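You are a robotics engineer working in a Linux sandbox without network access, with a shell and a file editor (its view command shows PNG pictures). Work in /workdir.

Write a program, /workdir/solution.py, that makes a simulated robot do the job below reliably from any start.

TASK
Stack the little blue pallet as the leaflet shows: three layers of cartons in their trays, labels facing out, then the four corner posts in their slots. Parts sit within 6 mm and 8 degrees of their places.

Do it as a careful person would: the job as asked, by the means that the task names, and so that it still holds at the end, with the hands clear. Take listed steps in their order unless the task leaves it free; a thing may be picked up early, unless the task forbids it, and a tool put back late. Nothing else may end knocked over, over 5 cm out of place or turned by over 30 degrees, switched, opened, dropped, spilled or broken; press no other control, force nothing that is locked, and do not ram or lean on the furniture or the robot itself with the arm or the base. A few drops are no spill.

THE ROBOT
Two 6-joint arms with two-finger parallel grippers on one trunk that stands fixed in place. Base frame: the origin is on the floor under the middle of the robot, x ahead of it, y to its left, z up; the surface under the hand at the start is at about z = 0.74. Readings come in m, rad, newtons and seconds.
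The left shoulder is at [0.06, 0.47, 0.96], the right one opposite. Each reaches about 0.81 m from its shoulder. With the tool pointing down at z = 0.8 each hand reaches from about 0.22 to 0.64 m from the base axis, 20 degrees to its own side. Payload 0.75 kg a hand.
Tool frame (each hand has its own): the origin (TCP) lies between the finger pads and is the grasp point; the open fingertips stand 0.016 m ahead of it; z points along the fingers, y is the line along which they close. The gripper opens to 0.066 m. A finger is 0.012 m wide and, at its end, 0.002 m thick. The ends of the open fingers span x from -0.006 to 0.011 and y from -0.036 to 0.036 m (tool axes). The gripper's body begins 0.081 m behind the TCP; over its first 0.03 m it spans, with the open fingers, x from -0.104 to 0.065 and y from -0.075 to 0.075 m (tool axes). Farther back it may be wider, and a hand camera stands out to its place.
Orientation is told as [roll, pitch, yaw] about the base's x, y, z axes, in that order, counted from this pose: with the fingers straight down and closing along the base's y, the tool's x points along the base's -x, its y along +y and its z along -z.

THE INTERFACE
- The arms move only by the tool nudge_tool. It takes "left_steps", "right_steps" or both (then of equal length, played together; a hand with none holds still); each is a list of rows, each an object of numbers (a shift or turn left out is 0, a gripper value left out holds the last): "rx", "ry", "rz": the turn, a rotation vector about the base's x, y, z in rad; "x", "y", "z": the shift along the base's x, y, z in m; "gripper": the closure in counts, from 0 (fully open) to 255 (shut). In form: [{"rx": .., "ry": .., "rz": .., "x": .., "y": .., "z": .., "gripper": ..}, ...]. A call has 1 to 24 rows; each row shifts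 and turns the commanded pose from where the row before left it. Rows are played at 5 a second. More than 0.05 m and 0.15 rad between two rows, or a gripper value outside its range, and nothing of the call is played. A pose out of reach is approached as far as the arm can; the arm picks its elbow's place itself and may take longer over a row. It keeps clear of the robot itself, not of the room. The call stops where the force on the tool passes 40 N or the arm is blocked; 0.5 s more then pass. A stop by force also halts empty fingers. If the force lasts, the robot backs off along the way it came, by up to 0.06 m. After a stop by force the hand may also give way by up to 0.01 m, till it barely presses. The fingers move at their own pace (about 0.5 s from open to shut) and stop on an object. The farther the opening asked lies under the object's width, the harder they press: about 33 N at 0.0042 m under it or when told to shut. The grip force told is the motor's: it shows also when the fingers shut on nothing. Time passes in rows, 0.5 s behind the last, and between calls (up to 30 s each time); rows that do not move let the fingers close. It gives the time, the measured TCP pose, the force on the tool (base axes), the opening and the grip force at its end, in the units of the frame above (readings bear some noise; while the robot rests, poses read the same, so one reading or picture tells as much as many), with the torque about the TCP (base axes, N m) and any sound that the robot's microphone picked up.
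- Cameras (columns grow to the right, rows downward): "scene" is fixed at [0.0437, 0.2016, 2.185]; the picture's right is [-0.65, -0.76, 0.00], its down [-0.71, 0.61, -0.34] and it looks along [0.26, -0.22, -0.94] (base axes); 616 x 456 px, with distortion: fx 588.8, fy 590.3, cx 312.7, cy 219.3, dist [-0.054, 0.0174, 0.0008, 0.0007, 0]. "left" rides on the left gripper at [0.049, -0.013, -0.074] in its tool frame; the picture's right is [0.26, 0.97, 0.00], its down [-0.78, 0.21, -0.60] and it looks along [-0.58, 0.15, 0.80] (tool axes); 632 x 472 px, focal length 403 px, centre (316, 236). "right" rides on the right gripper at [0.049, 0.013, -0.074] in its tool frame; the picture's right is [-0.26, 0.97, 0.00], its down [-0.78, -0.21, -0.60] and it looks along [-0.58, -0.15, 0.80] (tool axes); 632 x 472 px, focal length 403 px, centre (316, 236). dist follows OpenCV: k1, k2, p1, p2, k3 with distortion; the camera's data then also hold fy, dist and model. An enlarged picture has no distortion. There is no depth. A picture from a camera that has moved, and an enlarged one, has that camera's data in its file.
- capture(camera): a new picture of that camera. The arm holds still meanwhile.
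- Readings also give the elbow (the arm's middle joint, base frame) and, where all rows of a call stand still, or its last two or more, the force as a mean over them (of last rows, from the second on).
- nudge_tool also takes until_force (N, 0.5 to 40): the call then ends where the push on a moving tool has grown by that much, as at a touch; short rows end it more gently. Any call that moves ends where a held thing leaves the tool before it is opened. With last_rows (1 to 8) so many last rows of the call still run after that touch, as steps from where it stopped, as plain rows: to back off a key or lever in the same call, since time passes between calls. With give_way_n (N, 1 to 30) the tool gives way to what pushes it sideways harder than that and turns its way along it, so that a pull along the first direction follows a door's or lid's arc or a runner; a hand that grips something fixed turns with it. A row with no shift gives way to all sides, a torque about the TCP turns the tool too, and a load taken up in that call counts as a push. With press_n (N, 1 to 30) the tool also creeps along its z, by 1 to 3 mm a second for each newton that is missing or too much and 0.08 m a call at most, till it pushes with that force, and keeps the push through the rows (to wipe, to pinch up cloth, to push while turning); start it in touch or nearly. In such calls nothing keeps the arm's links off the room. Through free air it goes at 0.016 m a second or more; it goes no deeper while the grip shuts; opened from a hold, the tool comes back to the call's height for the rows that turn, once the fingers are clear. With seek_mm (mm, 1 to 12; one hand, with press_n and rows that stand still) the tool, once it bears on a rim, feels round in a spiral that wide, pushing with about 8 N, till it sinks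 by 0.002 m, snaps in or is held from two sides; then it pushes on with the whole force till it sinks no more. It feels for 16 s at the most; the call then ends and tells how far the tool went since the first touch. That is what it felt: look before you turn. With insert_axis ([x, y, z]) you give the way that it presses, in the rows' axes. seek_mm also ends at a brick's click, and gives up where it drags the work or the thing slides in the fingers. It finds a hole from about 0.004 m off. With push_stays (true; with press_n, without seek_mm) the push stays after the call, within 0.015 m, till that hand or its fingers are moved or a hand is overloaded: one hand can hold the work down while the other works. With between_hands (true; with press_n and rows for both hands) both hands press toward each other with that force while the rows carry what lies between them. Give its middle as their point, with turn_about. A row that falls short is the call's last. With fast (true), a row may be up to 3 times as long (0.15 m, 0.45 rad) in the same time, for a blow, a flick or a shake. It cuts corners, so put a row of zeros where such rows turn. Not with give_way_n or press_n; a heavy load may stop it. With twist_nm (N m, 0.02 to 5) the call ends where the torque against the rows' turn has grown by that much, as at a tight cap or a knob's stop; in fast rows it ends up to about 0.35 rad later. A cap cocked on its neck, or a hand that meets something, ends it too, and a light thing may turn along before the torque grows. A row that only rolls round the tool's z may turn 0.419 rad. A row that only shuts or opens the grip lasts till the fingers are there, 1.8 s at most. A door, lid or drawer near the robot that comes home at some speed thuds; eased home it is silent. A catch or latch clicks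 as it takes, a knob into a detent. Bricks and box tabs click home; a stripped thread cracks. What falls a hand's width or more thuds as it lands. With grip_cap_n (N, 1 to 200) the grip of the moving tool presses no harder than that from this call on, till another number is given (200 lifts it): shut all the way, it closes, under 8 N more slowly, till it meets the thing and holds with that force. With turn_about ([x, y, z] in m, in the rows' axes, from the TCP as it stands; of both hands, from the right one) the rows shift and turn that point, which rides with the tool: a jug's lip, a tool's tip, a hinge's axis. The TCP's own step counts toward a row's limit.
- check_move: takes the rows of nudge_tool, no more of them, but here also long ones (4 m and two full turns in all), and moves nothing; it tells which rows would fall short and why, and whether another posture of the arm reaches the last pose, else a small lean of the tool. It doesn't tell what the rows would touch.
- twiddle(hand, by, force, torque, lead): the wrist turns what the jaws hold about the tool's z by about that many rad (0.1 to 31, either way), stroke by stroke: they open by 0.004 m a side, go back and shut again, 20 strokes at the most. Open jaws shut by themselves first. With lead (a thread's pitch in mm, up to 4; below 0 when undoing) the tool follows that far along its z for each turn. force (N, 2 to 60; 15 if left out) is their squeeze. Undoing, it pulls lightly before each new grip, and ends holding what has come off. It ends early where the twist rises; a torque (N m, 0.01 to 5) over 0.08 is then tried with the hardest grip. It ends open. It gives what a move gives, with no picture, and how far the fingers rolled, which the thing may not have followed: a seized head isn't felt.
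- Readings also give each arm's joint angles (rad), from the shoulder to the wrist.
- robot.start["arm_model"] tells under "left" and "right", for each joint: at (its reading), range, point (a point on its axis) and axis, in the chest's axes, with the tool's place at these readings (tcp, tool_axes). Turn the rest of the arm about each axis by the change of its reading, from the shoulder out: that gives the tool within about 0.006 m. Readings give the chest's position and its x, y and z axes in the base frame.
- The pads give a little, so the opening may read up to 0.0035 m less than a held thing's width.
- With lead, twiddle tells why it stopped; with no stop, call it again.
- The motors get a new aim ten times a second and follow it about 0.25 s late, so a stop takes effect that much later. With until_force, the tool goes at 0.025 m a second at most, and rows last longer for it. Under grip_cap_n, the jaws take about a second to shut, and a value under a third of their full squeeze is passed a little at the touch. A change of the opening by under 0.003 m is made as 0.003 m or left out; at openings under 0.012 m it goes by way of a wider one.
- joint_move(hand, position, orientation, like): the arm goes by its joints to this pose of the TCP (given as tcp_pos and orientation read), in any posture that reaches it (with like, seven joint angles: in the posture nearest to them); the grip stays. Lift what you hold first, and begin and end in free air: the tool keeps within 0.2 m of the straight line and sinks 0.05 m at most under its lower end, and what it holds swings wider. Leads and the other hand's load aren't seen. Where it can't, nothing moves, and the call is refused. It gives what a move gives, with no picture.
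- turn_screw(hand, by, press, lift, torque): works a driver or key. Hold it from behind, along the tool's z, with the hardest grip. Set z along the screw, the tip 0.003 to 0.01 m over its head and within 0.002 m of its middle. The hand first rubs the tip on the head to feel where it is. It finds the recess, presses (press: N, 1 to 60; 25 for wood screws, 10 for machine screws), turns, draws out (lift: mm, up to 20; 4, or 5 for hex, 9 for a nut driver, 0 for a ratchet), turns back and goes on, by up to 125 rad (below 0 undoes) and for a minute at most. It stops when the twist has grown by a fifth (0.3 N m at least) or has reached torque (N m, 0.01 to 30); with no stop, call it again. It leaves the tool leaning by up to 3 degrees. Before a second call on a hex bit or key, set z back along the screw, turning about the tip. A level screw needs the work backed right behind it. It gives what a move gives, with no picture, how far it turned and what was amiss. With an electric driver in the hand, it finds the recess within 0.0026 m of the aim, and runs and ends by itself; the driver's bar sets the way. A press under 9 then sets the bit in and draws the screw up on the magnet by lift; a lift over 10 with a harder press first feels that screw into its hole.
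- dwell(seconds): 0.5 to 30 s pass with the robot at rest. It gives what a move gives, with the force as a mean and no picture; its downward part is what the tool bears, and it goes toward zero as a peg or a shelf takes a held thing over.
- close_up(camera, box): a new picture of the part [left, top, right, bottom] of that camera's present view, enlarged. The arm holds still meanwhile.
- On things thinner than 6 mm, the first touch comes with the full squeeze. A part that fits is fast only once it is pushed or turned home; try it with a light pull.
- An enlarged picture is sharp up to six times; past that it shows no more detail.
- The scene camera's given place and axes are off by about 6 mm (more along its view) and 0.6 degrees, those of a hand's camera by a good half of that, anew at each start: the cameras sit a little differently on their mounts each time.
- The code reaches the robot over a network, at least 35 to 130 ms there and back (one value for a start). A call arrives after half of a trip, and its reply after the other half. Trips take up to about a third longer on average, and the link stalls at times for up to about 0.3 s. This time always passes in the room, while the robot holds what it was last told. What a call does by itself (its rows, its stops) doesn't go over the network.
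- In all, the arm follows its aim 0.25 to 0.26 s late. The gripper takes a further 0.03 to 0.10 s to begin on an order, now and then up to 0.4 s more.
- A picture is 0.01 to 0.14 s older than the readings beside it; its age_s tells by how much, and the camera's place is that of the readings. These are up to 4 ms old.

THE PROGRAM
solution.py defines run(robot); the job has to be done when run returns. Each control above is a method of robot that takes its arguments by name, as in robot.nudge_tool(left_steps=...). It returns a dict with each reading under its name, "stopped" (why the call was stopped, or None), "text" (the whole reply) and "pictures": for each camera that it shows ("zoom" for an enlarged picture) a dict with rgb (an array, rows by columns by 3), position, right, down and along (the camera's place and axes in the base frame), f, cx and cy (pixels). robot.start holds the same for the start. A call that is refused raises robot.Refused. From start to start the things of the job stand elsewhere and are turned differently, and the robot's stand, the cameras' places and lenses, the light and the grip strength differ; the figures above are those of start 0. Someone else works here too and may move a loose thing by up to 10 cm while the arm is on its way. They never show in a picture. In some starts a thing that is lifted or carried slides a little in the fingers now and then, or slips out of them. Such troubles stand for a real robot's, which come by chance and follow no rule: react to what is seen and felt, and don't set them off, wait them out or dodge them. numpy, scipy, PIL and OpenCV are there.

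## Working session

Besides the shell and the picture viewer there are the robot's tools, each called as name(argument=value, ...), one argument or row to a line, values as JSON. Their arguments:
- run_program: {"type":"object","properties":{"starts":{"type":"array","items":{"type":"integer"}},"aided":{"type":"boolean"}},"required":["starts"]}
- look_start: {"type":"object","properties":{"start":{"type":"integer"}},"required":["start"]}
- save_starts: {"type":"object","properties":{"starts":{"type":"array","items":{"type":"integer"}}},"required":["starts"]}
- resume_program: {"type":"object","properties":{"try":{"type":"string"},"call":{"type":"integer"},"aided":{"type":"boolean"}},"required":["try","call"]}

Start 0 reads:
clock: 0.0
left_tcp_pos: [0.3962, 0.1278, 0.9651]
left_orientation: [0.012, 0.012, -0.006]
left_force: [0.2, 0.4, -1.0]
left_wrist_torque: [0.0, -0.05, 0.0]
left_finger_gap: 0.0659
left_grip_force: 0.0
left_joint angles: [0.794, 0.457, 0.0, 1.241, 0.0, 1.461, 0.789]
left_elbow: [0.1899, 0.337, 1.2031]
right_tcp_pos: [0.3263, -0.2609, 1.0852]
right_orientation: [-0.009, 0.011, 0.001]
right_force: [0.7, 0.1, -0.4]
right_wrist_torque: [0.02, -0.01, -0.03]
right_finger_gap: 0.0659
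right_grip_force: 0.1
right_joint angles: [0.665, -0.058, 0.0, 1.555, 0.002, 1.658, 0.661]
right_elbow: [0.0931, -0.4439, 1.2628]
chest position: [0.0001, -0.0, 0.96]
chest axes: [[1.0, 0.0, 0.0], [0.0, 1.0, 0.0], [0.0, 0.0, 1.0]]
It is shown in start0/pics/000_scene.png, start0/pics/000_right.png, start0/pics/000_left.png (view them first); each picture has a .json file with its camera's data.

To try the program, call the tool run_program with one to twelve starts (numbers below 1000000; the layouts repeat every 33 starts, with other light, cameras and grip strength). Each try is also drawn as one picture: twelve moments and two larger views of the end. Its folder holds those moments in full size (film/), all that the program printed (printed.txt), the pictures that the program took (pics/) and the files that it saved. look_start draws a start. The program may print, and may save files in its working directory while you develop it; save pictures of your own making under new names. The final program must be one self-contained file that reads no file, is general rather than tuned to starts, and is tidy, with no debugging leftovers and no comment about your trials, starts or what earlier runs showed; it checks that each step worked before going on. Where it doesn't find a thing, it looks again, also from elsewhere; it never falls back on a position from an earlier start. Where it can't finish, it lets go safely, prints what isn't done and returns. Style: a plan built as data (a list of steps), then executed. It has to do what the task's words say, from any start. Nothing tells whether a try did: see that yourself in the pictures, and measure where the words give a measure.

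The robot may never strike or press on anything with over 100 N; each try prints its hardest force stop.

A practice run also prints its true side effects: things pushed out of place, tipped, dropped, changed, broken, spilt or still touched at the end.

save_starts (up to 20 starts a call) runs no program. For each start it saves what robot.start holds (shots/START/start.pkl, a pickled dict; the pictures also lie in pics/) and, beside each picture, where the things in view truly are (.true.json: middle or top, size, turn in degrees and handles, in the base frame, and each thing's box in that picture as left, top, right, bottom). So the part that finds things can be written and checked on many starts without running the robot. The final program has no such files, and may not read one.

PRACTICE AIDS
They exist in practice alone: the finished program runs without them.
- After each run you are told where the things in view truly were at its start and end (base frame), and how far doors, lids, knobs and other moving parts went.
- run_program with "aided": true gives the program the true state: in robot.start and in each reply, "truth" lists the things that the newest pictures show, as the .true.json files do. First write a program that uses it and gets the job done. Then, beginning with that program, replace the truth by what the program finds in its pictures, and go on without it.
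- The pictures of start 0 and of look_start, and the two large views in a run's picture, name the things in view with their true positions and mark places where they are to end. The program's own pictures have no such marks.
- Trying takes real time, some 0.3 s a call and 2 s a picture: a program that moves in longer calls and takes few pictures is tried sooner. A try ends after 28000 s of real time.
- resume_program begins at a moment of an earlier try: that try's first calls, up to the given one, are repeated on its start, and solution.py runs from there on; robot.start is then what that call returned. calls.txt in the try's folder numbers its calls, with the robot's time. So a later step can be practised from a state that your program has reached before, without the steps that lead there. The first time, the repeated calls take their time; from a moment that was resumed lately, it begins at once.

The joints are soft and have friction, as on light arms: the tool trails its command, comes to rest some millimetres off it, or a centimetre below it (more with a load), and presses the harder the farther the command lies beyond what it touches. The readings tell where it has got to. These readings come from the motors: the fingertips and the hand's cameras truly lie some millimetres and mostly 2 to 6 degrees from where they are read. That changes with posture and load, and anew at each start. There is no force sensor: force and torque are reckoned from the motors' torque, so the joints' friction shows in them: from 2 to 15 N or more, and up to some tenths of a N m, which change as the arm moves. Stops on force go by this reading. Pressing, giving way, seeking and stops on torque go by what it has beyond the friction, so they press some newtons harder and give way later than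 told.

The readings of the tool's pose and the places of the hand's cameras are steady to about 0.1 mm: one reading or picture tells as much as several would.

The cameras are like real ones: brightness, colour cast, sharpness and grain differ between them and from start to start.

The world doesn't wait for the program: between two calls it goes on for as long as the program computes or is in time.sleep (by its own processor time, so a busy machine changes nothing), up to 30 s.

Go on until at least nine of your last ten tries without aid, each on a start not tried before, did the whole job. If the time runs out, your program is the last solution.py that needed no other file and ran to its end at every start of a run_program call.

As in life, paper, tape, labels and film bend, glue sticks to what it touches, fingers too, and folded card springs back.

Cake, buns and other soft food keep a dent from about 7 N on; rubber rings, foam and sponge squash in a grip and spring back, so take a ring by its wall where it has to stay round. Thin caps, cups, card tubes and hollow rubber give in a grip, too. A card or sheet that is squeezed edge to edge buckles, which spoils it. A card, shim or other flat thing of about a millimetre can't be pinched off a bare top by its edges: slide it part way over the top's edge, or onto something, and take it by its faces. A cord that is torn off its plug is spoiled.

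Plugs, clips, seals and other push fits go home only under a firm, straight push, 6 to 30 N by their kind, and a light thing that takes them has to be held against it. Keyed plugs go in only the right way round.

```bash
cd /workdir; ls -laR . | head -50; cat start0/pics/*.json; nproc; free -g; python3 -V; pip list 2>/dev/null
```

```text
.:
total 16
drwxr-xr-x  4 agent agent 4096 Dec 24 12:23 .
drwxr-xr-x 22 root  root  4096 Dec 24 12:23 ..
drwxr-xr-x  2 agent agent 4096 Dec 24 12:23 pics
drwxr-xr-x  3 agent agent 4096 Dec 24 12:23 start0

./pics:
total 8
drwxr-xr-x 2 agent agent 4096 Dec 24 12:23 .
drwxr-xr-x 4 agent agent 4096 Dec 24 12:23 ..

./start0:
total 12
drwxr-xr-x 3 agent agent 4096 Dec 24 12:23 .
drwxr-xr-x 4 agent agent 4096 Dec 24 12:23 ..
drwxr-xr-x 2 agent agent 4096 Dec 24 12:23 pics

./start0/pics:
total 1248
drwxr-xr-x 2 agent agent   4096 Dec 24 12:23 .
drwxr-xr-x 3 agent agent   4096 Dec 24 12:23 ..
-rw-r--r-- 1 agent agent    197 Jan  1  1970 000_left.json
-rw-r--r-- 1 agent agent 429214 Jan  1  1970 000_left.png
-rw-r--r-- 1 agent agent    200 Jan  1  1970 000_right.json
-rw-r--r-- 1 agent agent 417141 Jan  1  1970 000_right.png
-rw-r--r-- 1 agent agent    274 Jan  1  1970 000_scene.json
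-rw-r--r-- 1 agent agent 409069 Jan  1  1970 000_scene.png
{"position": [0.3486, 0.114, 1.0392], "right": [-0.2504, 0.9681, 0.0152], "down": [0.7839, 0.1936, 0.5898], "along": [0.5681, 0.1596, -0.8074], "f": 403.3, "cx": 316.0, "cy": 236.0, "age_s": 0.118}{"position": [0.2778, -0.2468, 1.1592], "right": [0.2543, 0.9671, -0.0113], "down": [0.7827, -0.1989, 0.5897], "along": [0.568, -0.1589, -0.8075], "f": 403.3, "cx": 316.0, "cy": 236.0, "age_s": 0.105}{"position": [0.0437, 0.2016, 2.185], "right": [-0.6505, -0.7595, 0.0], "down": [-0.713, 0.6106, -0.3448], "along": [0.2619, -0.2243, -0.9387], "f": 588.8, "cx": 312.7, "cy": 219.3, "fy": 590.3, "dist": [-0.054, 0.0174, 0.0008, 0.0007, 0], "model": "radial", "age_s": 0.087}2
               total        used        free      shared  buff/cache   available
Mem:               3           0           3           0           0           3
Swap:              0           0           0
Python 3.13.15
```

View /workdir/start0/pics/000_scene.png

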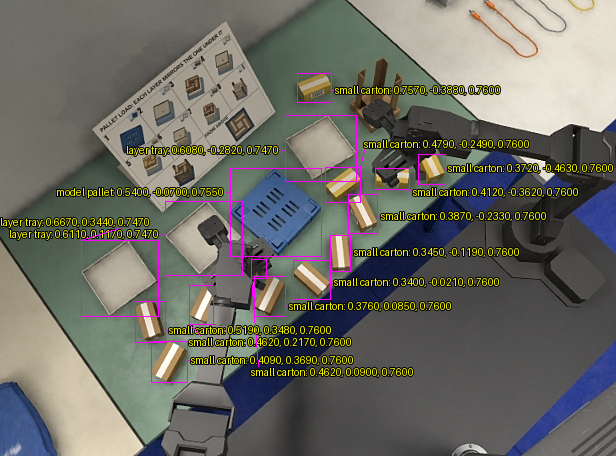

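View /workdir/start0/pics/000_left.png

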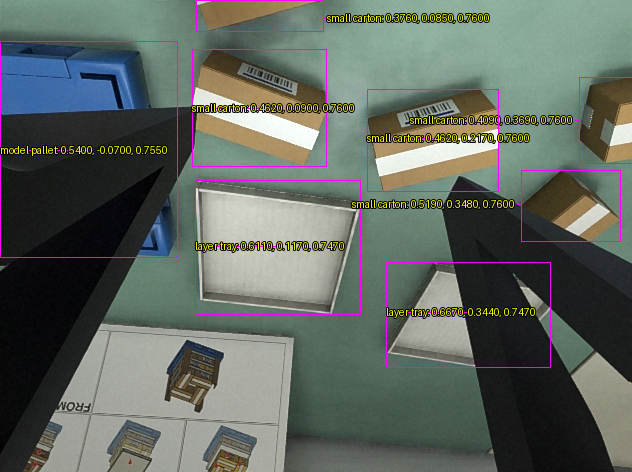

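View /workdir/start0/pics/000_right.png

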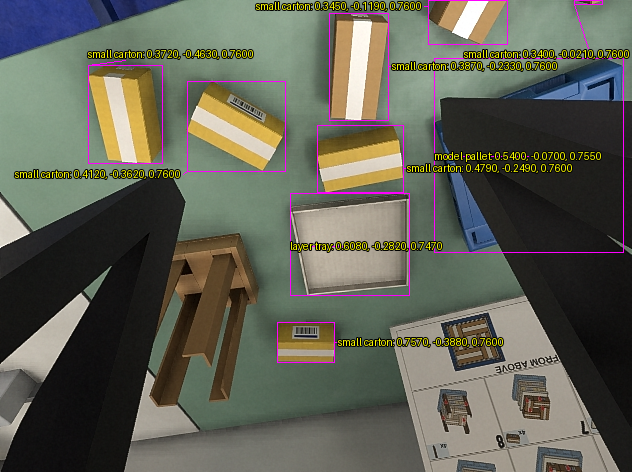

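save_starts(
  starts=[0,1,2,3,4,5,6,7,8,9,10,11,12,13,14,15,16,17,18,19],
)

```text
shots/0: start.pkl, pics/000_scene.true.json, pics/000_right.true.json, pics/000_left.true.json
shots/1: start.pkl, pics/000_scene.true.json, pics/000_right.true.json, pics/000_left.true.json
shots/2: start.pkl, pics/000_scene.true.json, pics/000_right.true.json, pics/000_left.true.json
shots/3: start.pkl, pics/000_scene.true.json, pics/000_right.true.json, pics/000_left.true.json
shots/4: start.pkl, pics/000_scene.true.json, pics/000_right.true.json, pics/000_left.true.json
shots/5: start.pkl, pics/000_scene.true.json, pics/000_right.true.json, pics/000_left.true.json
shots/6: start.pkl, pics/000_scene.true.json, pics/000_right.true.json, pics/000_left.true.json
shots/7: start.pkl, pics/000_scene.true.json, pics/000_right.true.json, pics/000_left.true.json
shots/8: start.pkl, pics/000_scene.true.json, pics/000_right.true.json, pics/000_left.true.json
shots/9: start.pkl, pics/000_scene.true.json, pics/000_right.true.json, pics/000_left.true.json
shots/10: start.pkl, pics/000_scene.true.json, pics/000_right.true.json, pics/000_left.true.json
shots/11: start.pkl, pics/000_scene.true.json, pics/000_right.true.json, pics/000_left.true.json
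shots/12: start.pkl, pics/000_scene.true.json, pics/000_right.true.json, pics/000_left.true.json
shots/13: start.pkl, pics/000_scene.true.json, pics/000_right.true.json, pics/000_left.true.json
shots/14: start.pkl, pics/000_scene.true.json, pics/000_right.true.json, pics/000_left.true.json
shots/15: start.pkl, pics/000_scene.true.json, pics/000_right.true.json, pics/000_left.true.json
shots/16: start.pkl, pics/000_scene.true.json, pics/000_right.true.json, pics/000_left.true.json
shots/17: start.pkl, pics/000_scene.true.json, pics/000_right.true.json, pics/000_left.true.json
shots/18: start.pkl, pics/000_scene.true.json, pics/000_right.true.json, pics/000_left.true.json
shots/19: start.pkl, pics/000_scene.true.json, pics/000_right.true.json, pics/000_left.true.json
```

look_start(
  start=1,
)

```text
clock: 0.0
left_tcp_pos: [0.3423, 0.0832, 0.9651]
left_orientation: [0.014, 0.01, -0.005]
left_force: [0.3, 0.9, -0.4]
left_wrist_torque: [-0.03, 0.0, 0.02]
left_finger_gap: 0.0659
left_grip_force: 0.0
left_joint angles: [0.941, 0.452, 0.0, 1.248, 0.0, 1.457, 0.935]
left_elbow: [0.169, 0.3209, 1.2038]
right_tcp_pos: [0.4019, -0.3387, 1.0018]
right_orientation: [-0.004, 0.012, 0.002]
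right_force: [0.7, -0.4, 0.5]
right_wrist_torque: [0.04, 0.02, 0.01]
right_finger_gap: 0.0659
right_grip_force: 0.2
right_joint angles: [0.367, 0.047, 0.0, 1.709, 0.0, 1.398, 0.363]
right_elbow: [0.129, -0.444, 1.257]
chest position: [0.0001, 0.0, 0.9599]
chest axes: [[1.0, 0.0, 0.0], [0.0, 1.0, 0.0], [0.0, 0.0, 1.0]]
pictures: runs/002_start1/pics/000_scene.png, runs/002_start1/pics/000_right.png, runs/002_start1/pics/000_left.png
```

```bash
cd /workdir; ls shots/0 shots/0/pics; cat shots/0/pics/000_scene.true.json; echo; python3 -c "
import pickle
d=pickle.load(open('shots/0/start.pkl','rb'))
for k,v in d.items():
    if k=='pictures':
        for c,p in v.items(): print(c,{kk:(vv if kk!='rgb' else vv.shape) for kk,vv in p.items()})
    else: print(k,':',v)
"
```

```text
shots/0:
pics
start.pkl

shots/0/pics:
000_left.json
000_left.png
000_left.true.json
000_right.json
000_right.png
000_right.true.json
000_scene.json
000_scene.png
000_scene.true.json
{"time_s": 0.0, "things": [{"name": "model pallet", "centre": [0.54, -0.07, 0.755], "size": [0.168, 0.168, 0.03], "yaw": -82.0, "tilt": 0, "foot_top_z": [0.74, 0.77], "box": [230, 168, 321, 256]}, {"name": "layer tray", "centre": [0.611, 0.117, 0.747], "size": [0.141, 0.141, 0.014], "yaw": -87.0, "tilt": 0, "foot_top_z": [0.74, 0.754], "box": [165, 201, 242, 275]}, {"name": "small carton", "centre": [0.345, -0.119, 0.76], "size": [0.084, 0.044, 0.04], "yaw": -36.0, "tilt": 0, "foot_top_z": [0.74, 0.78], "box": [330, 235, 350, 271]}, {"name": "small carton", "centre": [0.387, -0.233, 0.76], "size": [0.084, 0.044, 0.04], "yaw": 163.0, "tilt": 0, "foot_top_z": [0.74, 0.78], "box": [348, 194, 377, 233]}, {"name": "small carton", "centre": [0.519, 0.348, 0.76], "size": [0.084, 0.044, 0.04], "yaw": 160.0, "tilt": 0, "foot_top_z":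 [0.74, 0.78], "box": [135, 301, 165, 342]}, {"name": "small carton", "centre": [0.409, 0.369, 0.76], "size": [0.084, 0.044, 0.04], "yaw": 113.0, "tilt": 0, "foot_top_z": [0.74, 0.78], "box": [151, 341, 187, 382]}, {"name": "layer tray", "centre": [0.608, -0.282, 0.747], "size": [0.141, 0.141, 0.014], "yaw": -97.0, "tilt": 0, "foot_top_z": [0.74, 0.754], "box": [285, 115, 356, 181]}, {"name": "small carton", "centre": [0.757, -0.388, 0.76], "size": [0.084, 0.044, 0.04], "yaw": -106.0, "tilt": 0, "foot_top_z": [0.74, 0.78], "box": [297, 73, 331, 102]}, {"name": "small carton", "centre": [0.372, -0.463, 0.76], "size": [0.084, 0.044, 0.04], "yaw": -20.0, "tilt": 0, "foot_top_z": [0.74, 0.78], "box": [418, 154, 445, 184]}, {"name": "small carton", "centre": [0.479, -0.249, 0.76], "size": [0.084, 0.044, 0.04], "yaw": 87.0, "tilt": 0, "foot_top_z": [0.74, 0.78], "box": [325, 167, 360, 202]}, {"name": "small carton", "centre": [0.412, -0.362, 0.76], "size": [0.084, 0.044, 0.04], "yaw": -136.0, "tilt": 0, "foot_top_z": [0.74, 0.78], "box": [375, 168, 409, 189]}, {"name": "layer tray", "centre": [0.667, 0.344, 0.747], "size": [0.141, 0.141, 0.014], "yaw": -92.0, "tilt": 0, "foot_top_z": [0.74, 0.754], "box": [81, 240, 158, 316]}, {"name": "small carton", "centre": [0.462, 0.217, 0.76], "size": [0.084, 0.044, 0.04], "yaw": -63.0, "tilt": 0, "foot_top_z": [0.74, 0.78], "box": [189, 285, 213, 324]}, {"name": "small carton", "centre": [0.34, -0.021, 0.76], "size": [0.084, 0.044, 0.04], "yaw": 6.0, "tilt": 0, "foot_top_z": [0.74, 0.78], "box": [293, 260, 330, 299]}, {"name": "small carton", "centre": [0.462, 0.09, 0.76], "size": [0.084, 0.044, 0.04], "yaw": -100.0, "tilt": 0, "foot_top_z": [0.74, 0.78], "box": [251, 259, 266, 278]}, {"name": "small carton", "centre": [0.376, 0.085, 0.76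], "size": [0.084, 0.044, 0.04], "yaw": 115.0, "tilt": 0, "foot_top_z": [0.74, 0.78], "box": [254, 276, 285, 316]}]}
stopped : None
text : clock: 0.0
left_tcp_pos: [0.3962, 0.1278, 0.9651]
left_orientation: [0.012, 0.012, -0.006]
left_force: [0.2, 0.4, -1.0]
left_wrist_torque: [0.0, -0.05, 0.0]
left_finger_gap: 0.0659
left_grip_force: 0.0
left_joint angles: [0.794, 0.457, 0.0, 1.241, 0.0, 1.461, 0.789]
left_elbow: [0.1899, 0.337, 1.2031]
right_tcp_pos: [0.3263, -0.2609, 1.0852]
right_orientation: [-0.009, 0.011, 0.001]
right_force: [0.7, 0.1, -0.4]
right_wrist_torque: [0.02, -0.01, -0.03]
right_finger_gap: 0.0659
right_grip_force: 0.1
right_joint angles: [0.665, -0.058, 0.0, 1.555, 0.002, 1.658, 0.661]
right_elbow: [0.0931, -0.4439, 1.2628]
chest position: [0.0001, -0.0, 0.96]
chest axes: [[1.0, 0.0, 0.0], [0.0, 1.0, 0.0], [0.0, 0.0, 1.0]]
clock : 0.0
left_tcp_pos : [0.3962, 0.1278, 0.9651]
left_orientation : [0.012, 0.012, -0.006]
left_force : [0.2, 0.4, -1.0]
left_wrist_torque : [0.0, -0.05, 0.0]
left_finger_gap : 0.0659
left_grip_force : 0.0
left_joint angles : [0.794, 0.457, 0.0, 1.241, 0.0, 1.461, 0.789]
left_elbow : [0.1899, 0.337, 1.2031]
right_tcp_pos : [0.3263, -0.2609, 1.0852]
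right_orientation : [-0.009, 0.011, 0.001]
right_force : [0.7, 0.1, -0.4]
right_wrist_torque : [0.02, -0.01, -0.03]
right_finger_gap : 0.0659
right_grip_force : 0.1
right_joint angles : [0.665, -0.058, 0.0, 1.555, 0.002, 1.658, 0.661]
right_elbow : [0.0931, -0.4439, 1.2628]
chest position : [0.0001, -0.0, 0.96]
chest axes : [[1.0, 0.0, 0.0], [0.0, 1.0, 0.0], [0.0, 0.0, 1.0]]
scene {'position': array([0.0437, 0.2016, 2.185 ]), 'right': array([-0.6505, -0.7595,  0.    ]), 'down': array([-0.713 ,  0.6106, -0.3448]), 'along': array([ 0.2619, -0.2243, -0.9387]), 'f': 588.8, 'cx': 312.7, 'cy': 219.3, 'fy': 590.3, 'dist': array([-0.054 ,  0.0174,  0.0008,  0.0007,  0.    ]), 'model': 'radial', 'age_s': 0.087, 'rgb': (456, 616, 3)}
right {'position': array([ 0.2778, -0.2468,  1.1592]), 'right': array([ 0.2543,  0.9671, -0.0113]), 'down': array([ 0.7827, -0.1989,  0.5897]), 'along': array([ 0.568 , -0.1589, -0.8075]), 'f': 403.3, 'cx': 316.0, 'cy': 236.0, 'age_s': 0.105, 'rgb': (472, 632, 3)}
left {'position': array([0.3486, 0.114 , 1.0392]), 'right': array([-0.2504,  0.9681,  0.0152]), 'down': array([0.7839, 0.1936, 0.5898]), 'along': array([ 0.5681,  0.1596, -0.8074]), 'f': 403.3, 'cx': 316.0, 'cy': 236.0, 'age_s': 0.118, 'rgb': (472, 632, 3)}
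arm_model : {'left': {'at': [0.79447, 0.45675, 0.0, 1.24163, -0.00017, 1.46119, 0.78906], 'range': [[-3.05433, 3.05433], [-1.81514, 1.22173], [0.0, 0.0], [0.03491, 3.10669], [-3.05433, 3.05433], [-1.8326, 2.19911], [-3.05433, 3.05433]], 'point': [[0.06, 0.47, -0.0481], [0.06, 0.47, 0.0], [0.06, 0.47, 0.0], [0.1902, 0.3375, 0.243], [0.3292, 0.196, 0.2176], [0.3987, 0.1252, 0.2048], [0.3973, 0.1265, 0.1001]], 'axis': [[0.0, 0.0, -1.0], [0.7135, 0.7007, 0.0], [0.0, 0.0, 0.0], [0.7135, 0.7007, 0.0], [-0.695, 0.7077, 0.1272], [0.7135, 0.7007, 0.0001], [0.0126, -0.0129, 0.9998]], 'slides': [False, False, False, False, False, False, False], 'tcp': [0.3962, 0.1278, 0.0051], 'tool_axes': [[-0.9999, 0.0046, 0.0118], [0.0047, 0.9999, 0.0129], [-0.0118, 0.0129, -0.9998]]}, 'right': {'at': [0.66532, -0.05742, 0.0, 1.55544, 0.00087, 1.65824, 0.66218], 'range': [[-3.05433, 3.05433], [-1.81514, 1.22173], [0.0, 0.0], [0.03491, 3.10669], [-3.05433, 3.05433], [-1.8326, 2.19911], [-3.05433, 3.05433]], 'point': [[0.06, -0.47, -0.048], [0.06, -0.47, 0.0], [0.06, -0.47, 0.0], [0.0932, -0.4439, 0.3029], [0.2502, -0.3208, 0.3174], [0.3286, -0.2592, 0.3247], [0.3274, -0.2601, 0.22]], 'axis': [[0.0, 0.0, 1.0], [-0.6173, 0.7867, 0.0], [0.0, 0.0, 0.0], [-0.6173, 0.7867, 0.0], [0.7846, 0.6157, 0.0726], [-0.6174, 0.7867, 0.0009], [-0.0121, -0.0084, -0.9999]], 'slides': [False, False, False, False, False, False, False], 'tcp': [0.3263, -0.2609, 0.125], 'tool_axes': [[-0.9999, -0.0024, 0.0113], [-0.0025, 1.0, -0.0083], [-0.0113, -0.0083, -0.9999]]}}
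```

View /workdir/runs/002_start1/pics/000_scene.png

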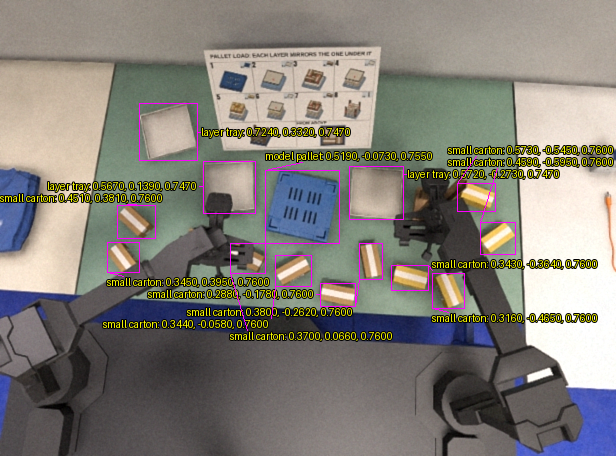

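save_starts(
  starts=[20,21,22,23,24,25,26,27,28,29,30,31,32],
)

```text
shots/20: start.pkl, pics/000_scene.true.json, pics/000_right.true.json, pics/000_left.true.json
shots/21: start.pkl, pics/000_scene.true.json, pics/000_right.true.json, pics/000_left.true.json
shots/22: start.pkl, pics/000_scene.true.json, pics/000_right.true.json, pics/000_left.true.json
shots/23: start.pkl, pics/000_scene.true.json, pics/000_right.true.json, pics/000_left.true.json
shots/24: start.pkl, pics/000_scene.true.json, pics/000_right.true.json, pics/000_left.true.json
shots/25: start.pkl, pics/000_scene.true.json, pics/000_right.true.json, pics/000_left.true.json
shots/26: start.pkl, pics/000_scene.true.json, pics/000_right.true.json, pics/000_left.true.json
shots/27: start.pkl, pics/000_scene.true.json, pics/000_right.true.json, pics/000_left.true.json
shots/28: start.pkl, pics/000_scene.true.json, pics/000_right.true.json, pics/000_left.true.json
shots/29: start.pkl, pics/000_scene.true.json, pics/000_right.true.json, pics/000_left.true.json
shots/30: start.pkl, pics/000_scene.true.json, pics/000_right.true.json, pics/000_left.true.json
shots/31: start.pkl, pics/000_scene.true.json, pics/000_right.true.json, pics/000_left.true.json
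shots/32: start.pkl, pics/000_scene.true.json, pics/000_right.true.json, pics/000_left.true.json
```

```bash
cd /workdir; mkdir -p dev tmp; cat > dev/montage.py <<'E'
import pickle,numpy as np,cv2,sys
for k in range(0,20,6):
    ims=[]
    for s in range(k,min(k+6,20)):
        d=pickle.load(open(f'shots/{s}/start.pkl','rb'))
        im=d['pictures']['scene']['rgb'].copy()
        im=cv2.resize(im,(616,456))
        cv2.putText(im,str(s),(5,25),0,0.9,(255,0,0),2)
        ims.append(im)
    while len(ims)<6: ims.append(np.zeros_like(ims[0]))
    m=np.vstack([np.hstack(ims[:3]),np.hstack(ims[3:])])
    cv2.imwrite(f'tmp/m{k}.png',m[:,:,::-1])
E
python3 dev/montage.py
```

```text
(no output)
```

View /workdir/tmp/m0.png

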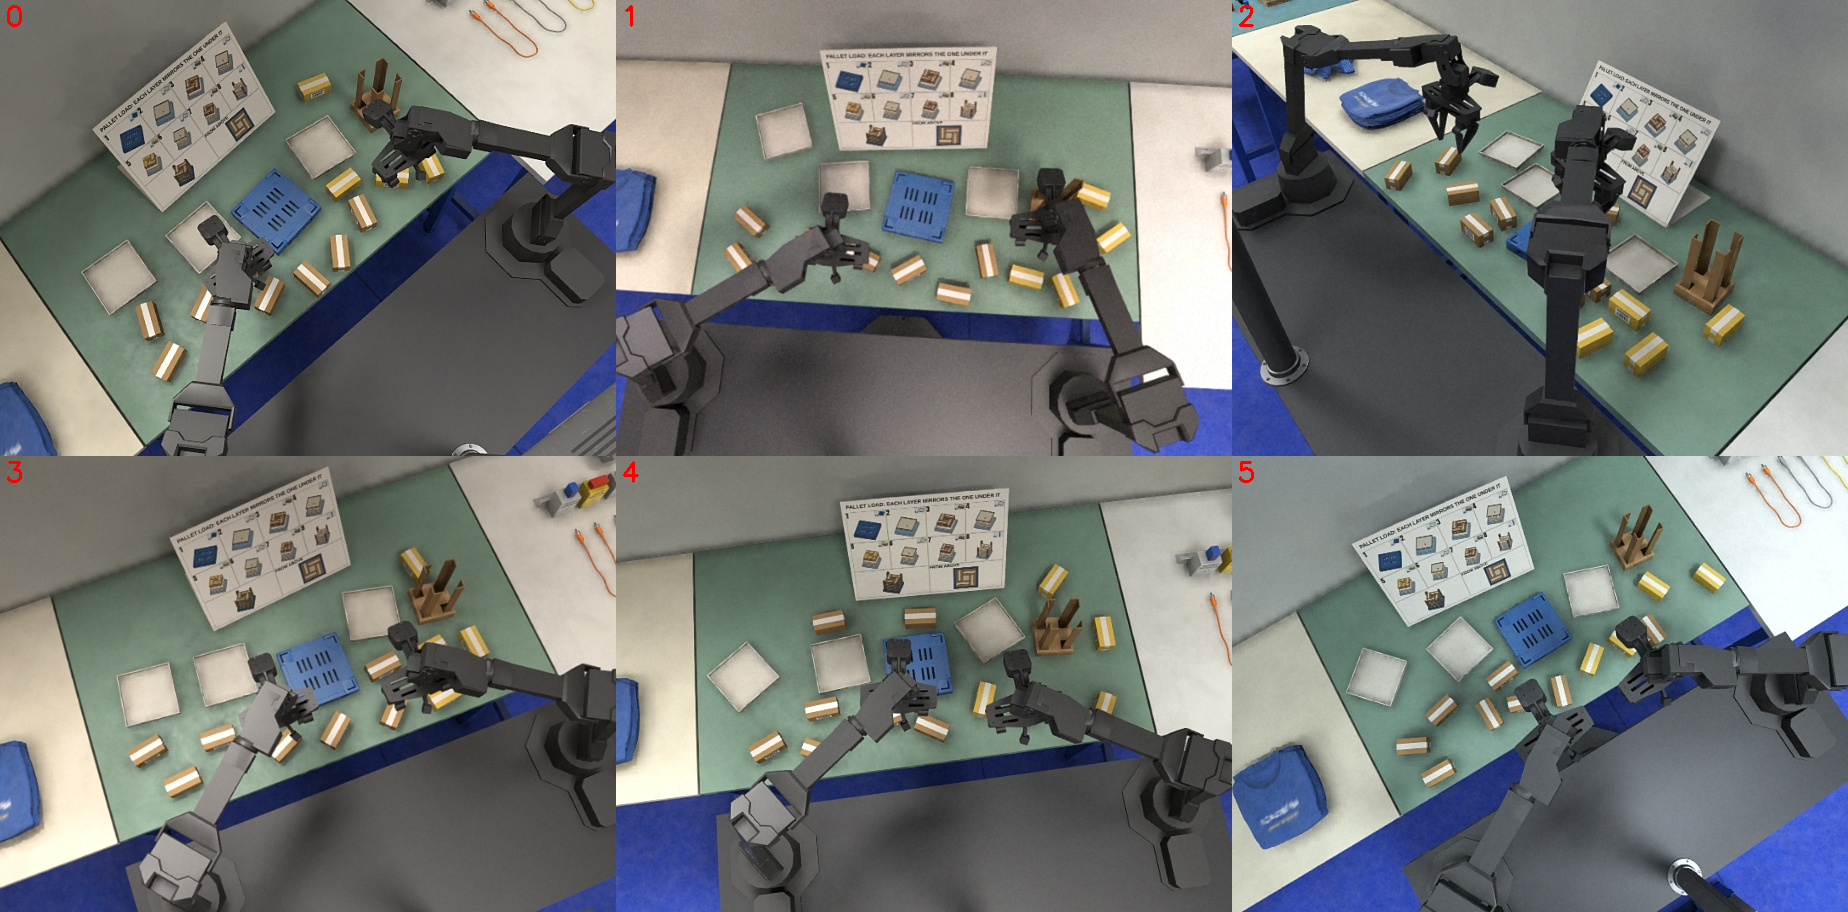

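View /workdir/tmp/m6.png

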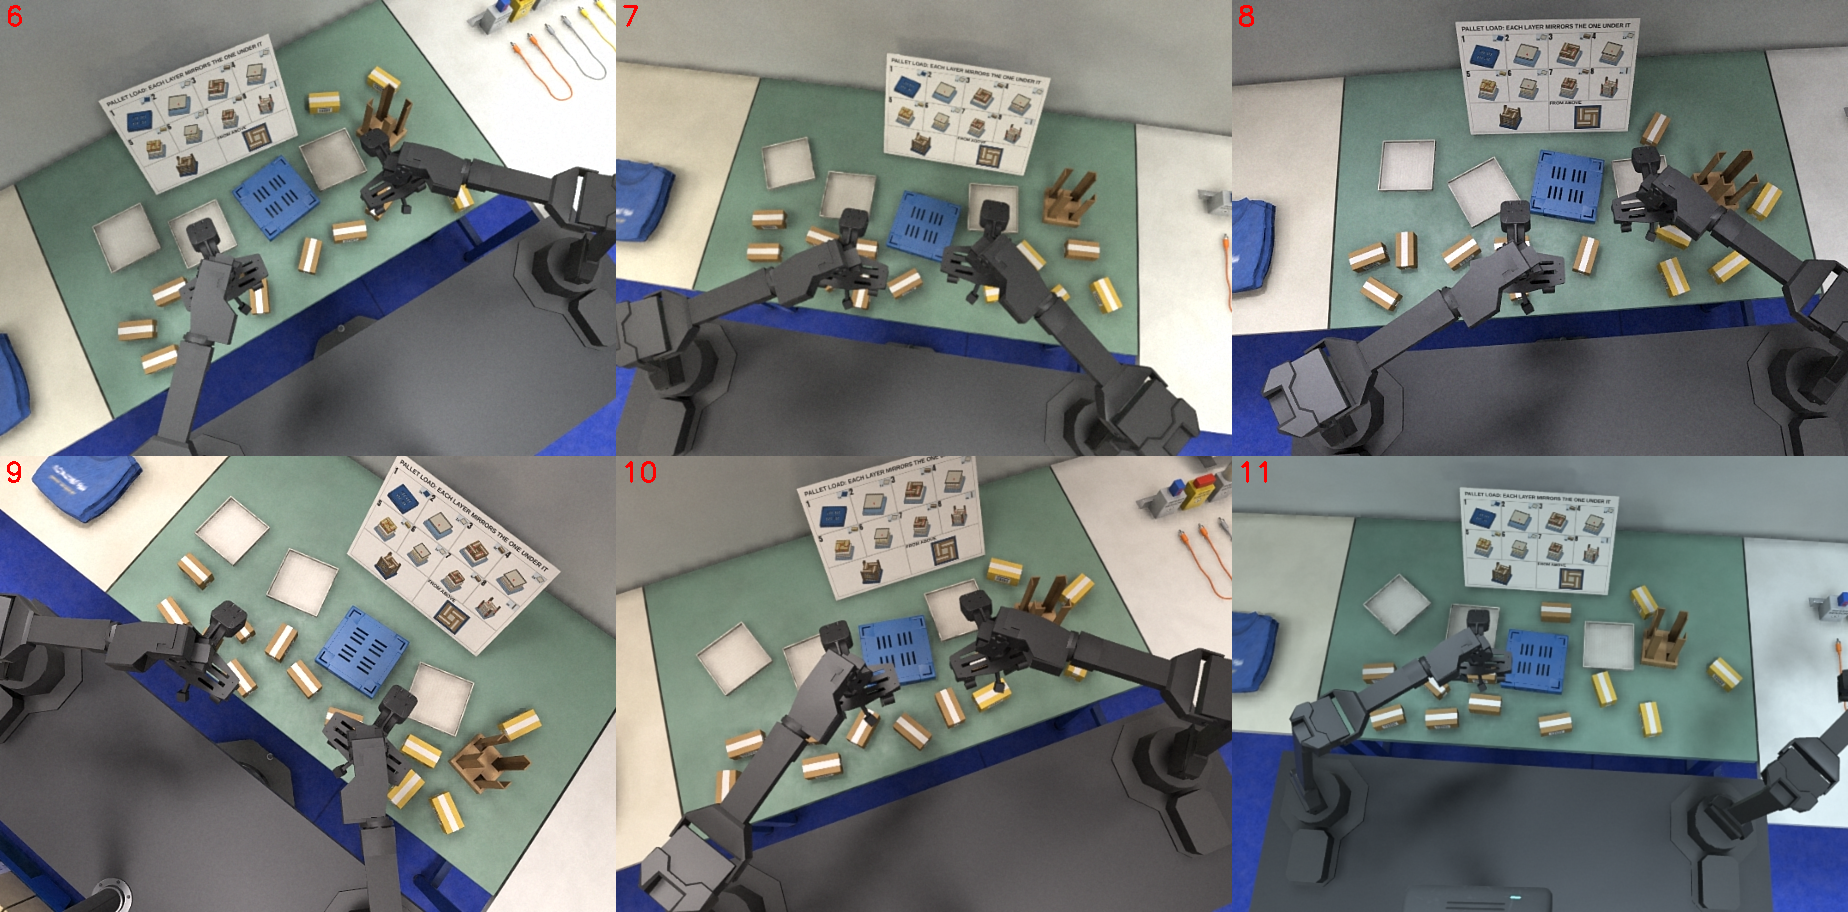

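```bash
cd /workdir; cat > solution.py <<'E'
import numpy as np, cv2
def run(robot):
    print(robot.start.get('truth'))
    boxes={'leaf':[200,35,390,165],'leafa':[205,40,300,115],'leafb':[290,40,385,115],'leafc':[205,90,300,160],'leafd':[290,90,385,160],'pal':[255,160,350,250],'rack':[400,140,520,240],'tray':[130,95,210,165],'cart':[260,235,400,320]}
    for k,b in boxes.items():
        r=robot.close_up(camera='scene',box=b)
        p=r['pictures']['zoom']
        print(k,{a:(v if a!='rgb' else v.shape) for a,v in p.items()}, r['text'])
        cv2.imwrite(f'z_{k}.png',p['rgb'][:,:,::-1])
E
```

```text
(no output)
```

run_program(
  starts=[1],
  aided=true,
)

```text
start 1: the program ran to its end; ended at 1 s after 9 calls; force stops 0; side effects: none; picture: runs/004_start1/film.png
truly, at the start (base frame, m): model pallet middle [0.519, -0.073, 0.755], turned -99.0 degrees; layer tray middle [0.567, 0.139, 0.747], turned -83.0 degrees; small carton middle [0.38, -0.262, 0.76], turned 13.0 degrees; small carton middle [0.288, -0.178, 0.76], turned 82.0 degrees; small carton middle [0.451, 0.381, 0.76], turned 53.0 degrees; small carton middle [0.345, 0.395, 0.76], turned 44.0 degrees; layer tray middle [0.572, -0.273, 0.747], turned -92.0 degrees; small carton middle [0.343, -0.364, 0.76], turned 78.0 degrees; small carton middle [0.459, -0.595, 0.76], turned 127.0 degrees; small carton middle [0.573, -0.545, 0.76], turned 72.0 degrees; small carton middle [0.316, -0.465, 0.76], turned -156.0 degrees; layer tray middle [0.724, 0.332, 0.747], turned 109.0 degrees; small carton middle [0.413, 0.185, 0.76], turned -94.0 degrees; small carton middle [0.317, 0.276, 0.76], turned 112.0 degrees; small carton middle [0.344, -0.058, 0.76], turned -58.0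 degrees; small carton middle [0.37, 0.066, 0.76], turned -113.0 degrees
truly, at the end (base frame, m): model pallet middle [0.519, -0.073, 0.755], turned -99.0 degrees; layer tray middle [0.567, 0.139, 0.747], turned -83.0 degrees; small carton middle [0.38, -0.262, 0.76], turned 13.0 degrees; small carton middle [0.288, -0.178, 0.76], turned 82.0 degrees; small carton middle [0.451, 0.381, 0.76], turned 53.0 degrees; small carton middle [0.345, 0.395, 0.76], turned 44.0 degrees; layer tray middle [0.572, -0.273, 0.747], turned -92.0 degrees; small carton middle [0.343, -0.364, 0.76], turned 78.0 degrees; small carton middle [0.459, -0.595, 0.76], turned 127.0 degrees; small carton middle [0.573, -0.545, 0.76], turned 72.0 degrees; small carton middle [0.316, -0.465, 0.76], turned -156.0 degrees; layer tray middle [0.724, 0.332, 0.747], turned 109.0 degrees; small carton middle [0.413, 0.185, 0.76], turned -94.0 degrees; small carton middle [0.317, 0.276, 0.76], turned 112.0 degrees; small carton middle [0.344, -0.058, 0.76], turned -58.0 degrees; small carton middle [0.37, 0.066, 0.76], turned -113.0 degrees
 own
leafa {'position': array([ 0.2213, -0.1246,  1.9292]), 'right': array([ 0.0516, -0.9987,  0.    ]), 'down': array([-0.9752, -0.0504, -0.2153]), 'along': array([ 0.215 ,  0.0111, -0.9765]), 'f': 2611.8, 'cx': 669.6, 'cy': 1075.7, 'age_s': 0.017, 'rgb': (456, 616, 3)} 5.94 times; it has an f, cx and cy of its own
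leafb {'position': array([ 0.2213, -0.1246,  1.9292]), 'right': array([ 0.0516, -0.9987,  0.    ]), 'down': array([-0.9752, -0.0504, -0.2153]), 'along': array([ 0.215 ,  0.0111, -0.9765]), 'f': 2626.5, 'cx': 158.6, 'cy': 1079.2, 'age_s': 0.028, 'rgb': (456, 616, 3)} 5.97 times; it has an f, cx and cy of its own
leafc {'position': array([ 0.2213, -0.1246,  1.9292]), 'right': array([ 0.0516, -0.9987,  0.    ]), 'down': array([-0.9752, -0.0504, -0.2153]), 'along': array([ 0.215 ,  0.0111, -0.9765]), 'f': 2824.5, 'cx': 697.7, 'cy': 835.7, 'age_s': 0.041, 'rgb': (456, 616, 3)} 6.42 times; it has an f, cx and cy of its own
leafd {'position': array([ 0.2213, -0.1246,  1.9292]), 'right': array([ 0.0516, -0.9987,  0.    ]), 'down': array([-0.9752, -0.0504, -0.2153]), 'along': array([ 0.215 ,  0.0111, -0.9765]), 'f': 2837.3, 'cx': 147.1, 'cy': 837.3, 'age_s': 0.041, 'rgb': (456, 616, 3)} 6.45 times; it has an f, cx and cy of its own
pal {'position': array([ 0.2213, -0.1246,  1.9292]), 'right': array([ 0.0516, -0.9987,  0.    ]), 'down': array([-0.9752, -0.0504, -0.2153]), 'along': array([ 0.215 ,  0.0111, -0.9765]), 'f': 2226.9, 'cx': 359.8, 'cy': 300.3, 'age_s': 0.032, 'rgb': (456, 616, 3)} 5.06 times; it has an f, cx and cy of its own
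rack {'position': array([ 0.2213, -0.1246,  1.9292]), 'right': array([ 0.0516, -0.9987,  0.    ]), 'down': array([-0.9752, -0.0504, -0.2153]), 'along': array([ 0.215 ,  0.0111, -0.9765]), 'f': 1985.6, 'cx': -363.0, 'cy': 361.8, 'age_s': 0.032, 'rgb': (456, 616, 3)} 4.51 times; it has an f, cx and cy of its own
tray {'position': array([ 0.2213, -0.1246,  1.9292]), 'right': array([ 0.0516, -0.9987,  0.    ]), 'down': array([-0.9752, -0.0504, -0.2153]), 'along': array([ 0.215 ,  0.0111, -0.9765]), 'f': 2807.1, 'cx': 1228.4, 'cy': 802.8, 'age_s': 0.022, 'rgb': (456, 616, 3)} 6.38 times; it has an f, cx and cy of its own
cart {'position': array([ 0.2213, -0.1246,  1.9292]), 'right': array([ 0.0516, -0.9987,  0.    ]), 'down': array([-0.9752, -0.0504, -0.2153]), 'along': array([ 0.215 ,  0.0111, -0.9765]), 'f': 1928.0, 'cx': 231.6, 'cy': -27.7, 'age_s': 0.046, 'rgb': (456, 616, 3)} 4.38 times; it has an f, cx and cy of its own
```

```bash
cd /workdir/runs/004_start1; ls -R . | head -60; head -c 3000 printed.txt; cat calls.txt; python3 -c "
import cv2,numpy as np
a=[cv2.imread(f'z_{k}.png') for k in ['leafa','leafb','leafc','leafd']]
cv2.imwrite('/workdir/tmp/a.png',cv2.resize(np.vstack([np.hstack(a[:2]),np.hstack(a[2:])]),None,fx=1.4,fy=1.4,interpolation=cv2.INTER_CUBIC))
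a=[cv2.imread(f'z_{k}.png') for k in ['pal','rack','tray','cart']]
cv2.imwrite('/workdir/tmp/b.png',np.vstack([np.hstack(a[:2]),np.hstack(a[2:])]))
"
```

```text
.:
calls.txt
film
film.png
pics
printed.txt
solution.py
z_cart.png
z_leaf.png
z_leafa.png
z_leafb.png
z_leafc.png
z_leafd.png
z_pal.png
z_rack.png
z_tray.png

./film:
00_0s.png
01_0s.png
02_0s.png
03_0s.png
04_0s.png
05_0s.png
06_1s.png
07_1s.png
08_1s.png
09_1s.png
10_1s.png
11_1s.png

./pics:
000_left.json
000_left.png
000_right.json
000_right.png
000_scene.json
000_scene.png
001_zoom.json
001_zoom.png
002_zoom.json
002_zoom.png
003_zoom.json
003_zoom.png
004_zoom.json
004_zoom.png
005_zoom.json
005_zoom.png
006_zoom.json
006_zoom.png
007_zoom.json
007_zoom.png
008_zoom.json
008_zoom.png
009_zoom.json
009_zoom.png
[{'name': 'model pallet', 'centre': [0.519, -0.073, 0.755], 'size': [0.168, 0.168, 0.03], 'yaw': -99.0, 'tilt': 0, 'foot_top_z': [0.74, 0.77]}, {'name': 'layer tray', 'centre': [0.567, 0.139, 0.747], 'size': [0.141, 0.141, 0.014], 'yaw': -83.0, 'tilt': 0, 'foot_top_z': [0.74, 0.754]}, {'name': 'small carton', 'centre': [0.38, -0.262, 0.76], 'size': [0.084, 0.044, 0.04], 'yaw': 13.0, 'tilt': 0, 'foot_top_z': [0.74, 0.78]}, {'name': 'small carton', 'centre': [0.288, -0.178, 0.76], 'size': [0.084, 0.044, 0.04], 'yaw': 82.0, 'tilt': 0, 'foot_top_z': [0.74, 0.78]}, {'name': 'small carton', 'centre': [0.451, 0.381, 0.76], 'size': [0.084, 0.044, 0.04], 'yaw': 53.0, 'tilt': 0, 'foot_top_z': [0.74, 0.78]}, {'name': 'small carton', 'centre': [0.345, 0.395, 0.76], 'size': [0.084, 0.044, 0.04], 'yaw': 44.0, 'tilt': 0, 'foot_top_z': [0.74, 0.78]}, {'name': 'layer tray', 'centre': [0.572, -0.273, 0.747], 'size': [0.141, 0.141, 0.014], 'yaw': -92.0, 'tilt': 0, 'foot_top_z': [0.74, 0.754]}, {'name': 'small carton',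 'centre': [0.343, -0.364, 0.76], 'size': [0.084, 0.044, 0.04], 'yaw': 78.0, 'tilt': 0, 'foot_top_z': [0.74, 0.78]}, {'name': 'small carton', 'centre': [0.459, -0.595, 0.76], 'size': [0.084, 0.044, 0.04], 'yaw': 127.0, 'tilt': 0, 'foot_top_z': [0.74, 0.78]}, {'name': 'small carton', 'centre': [0.573, -0.545, 0.76], 'size': [0.084, 0.044, 0.04], 'yaw': 72.0, 'tilt': 0, 'foot_top_z': [0.74, 0.78]}, {'name': 'small carton', 'centre': [0.316, -0.465, 0.76], 'size': [0.084, 0.044, 0.04], 'yaw': -156.0, 'tilt': 0, 'foot_top_z': [0.74, 0.78]}, {'name': 'layer tray', 'centre': [0.724, 0.332, 0.747], 'size': [0.141, 0.141, 0.014], 'yaw': 109.0, 'tilt': 0, 'foot_top_z': [0.74, 0.754]}, {'name': 'small carton', 'centre': [0.413, 0.185, 0.76], 'size': [0.084, 0.044, 0.04], 'yaw': -94.0, 'tilt': 0, 'foot_top_z': [0.74, 0.78]}, {'name': 'small carton', 'centre': [0.317, 0.276, 0.76], 'size': [0.084, 0.044, 0.04], 'yaw': 112.0, 'tilt': 0, 'foot_top_z': [0.74, 0.78]}, {'name': 'small carton', 'centre': [0.344, -0.058, 0.76], 'size': [0.084, 0.044, 0.04], 'yaw': -58.0, 'tilt': 0, 'foot_top_z': [0.74, 0.78]}, {'name': 'small carton', 'centre': [0.37, 0.066, 0.76], 'size': [0.084, 0.044, 0.04], 'yaw': -113.0, 'tilt': 0, 'foot_top_z': [0.74, 0.78]}]
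leaf {'position': array([ 0.2213, -0.1246,  1.9292]), 'right': array([ 0.0516, -0.9987,  0.    ]), 'down': array([-0.9752, -0.0504, -0.2153]), 'along': array([ 0.215 ,  0.0111, -0.9765]), 'f': 1408.5, 'cx': 365.8, 'cy': 613.0, 'age_s': 0.017, 'rgb': (456, 616, 3)} 3.20 times; it has an f, cx and cy of its own
leafa {'position': array([ 0.2213, -0.1246,  1.9292]), 'right': array([ 0.0516, -0.9987,  0.    ]), 'down': array([-0.9752, -0.0504, -0.2153]), 'along': array([ 0.215 ,  0.0111, -0.9765]), 'f': 2611.8, 'cx': 669.6, 'cy': 1075.7, 'age_s': 0.017, 'rgb': (456, 616, 3)} 5.94 times; it has an f, cx and cy of its own
leafb {'position': array([ 0.2213, -0.1246,  1.9292]), 'right': array([ 0.0516, -0.9987,  0.    ]), 'down': arra1 0.1 s close_up
2 0.2 s close_up
3 0.3 s close_up
4 0.4 s close_up
5 0.5 s close_up
6 0.6 s close_up
7 0.7 s close_up
8 0.8 s close_up
9 0.8 s close_up
```

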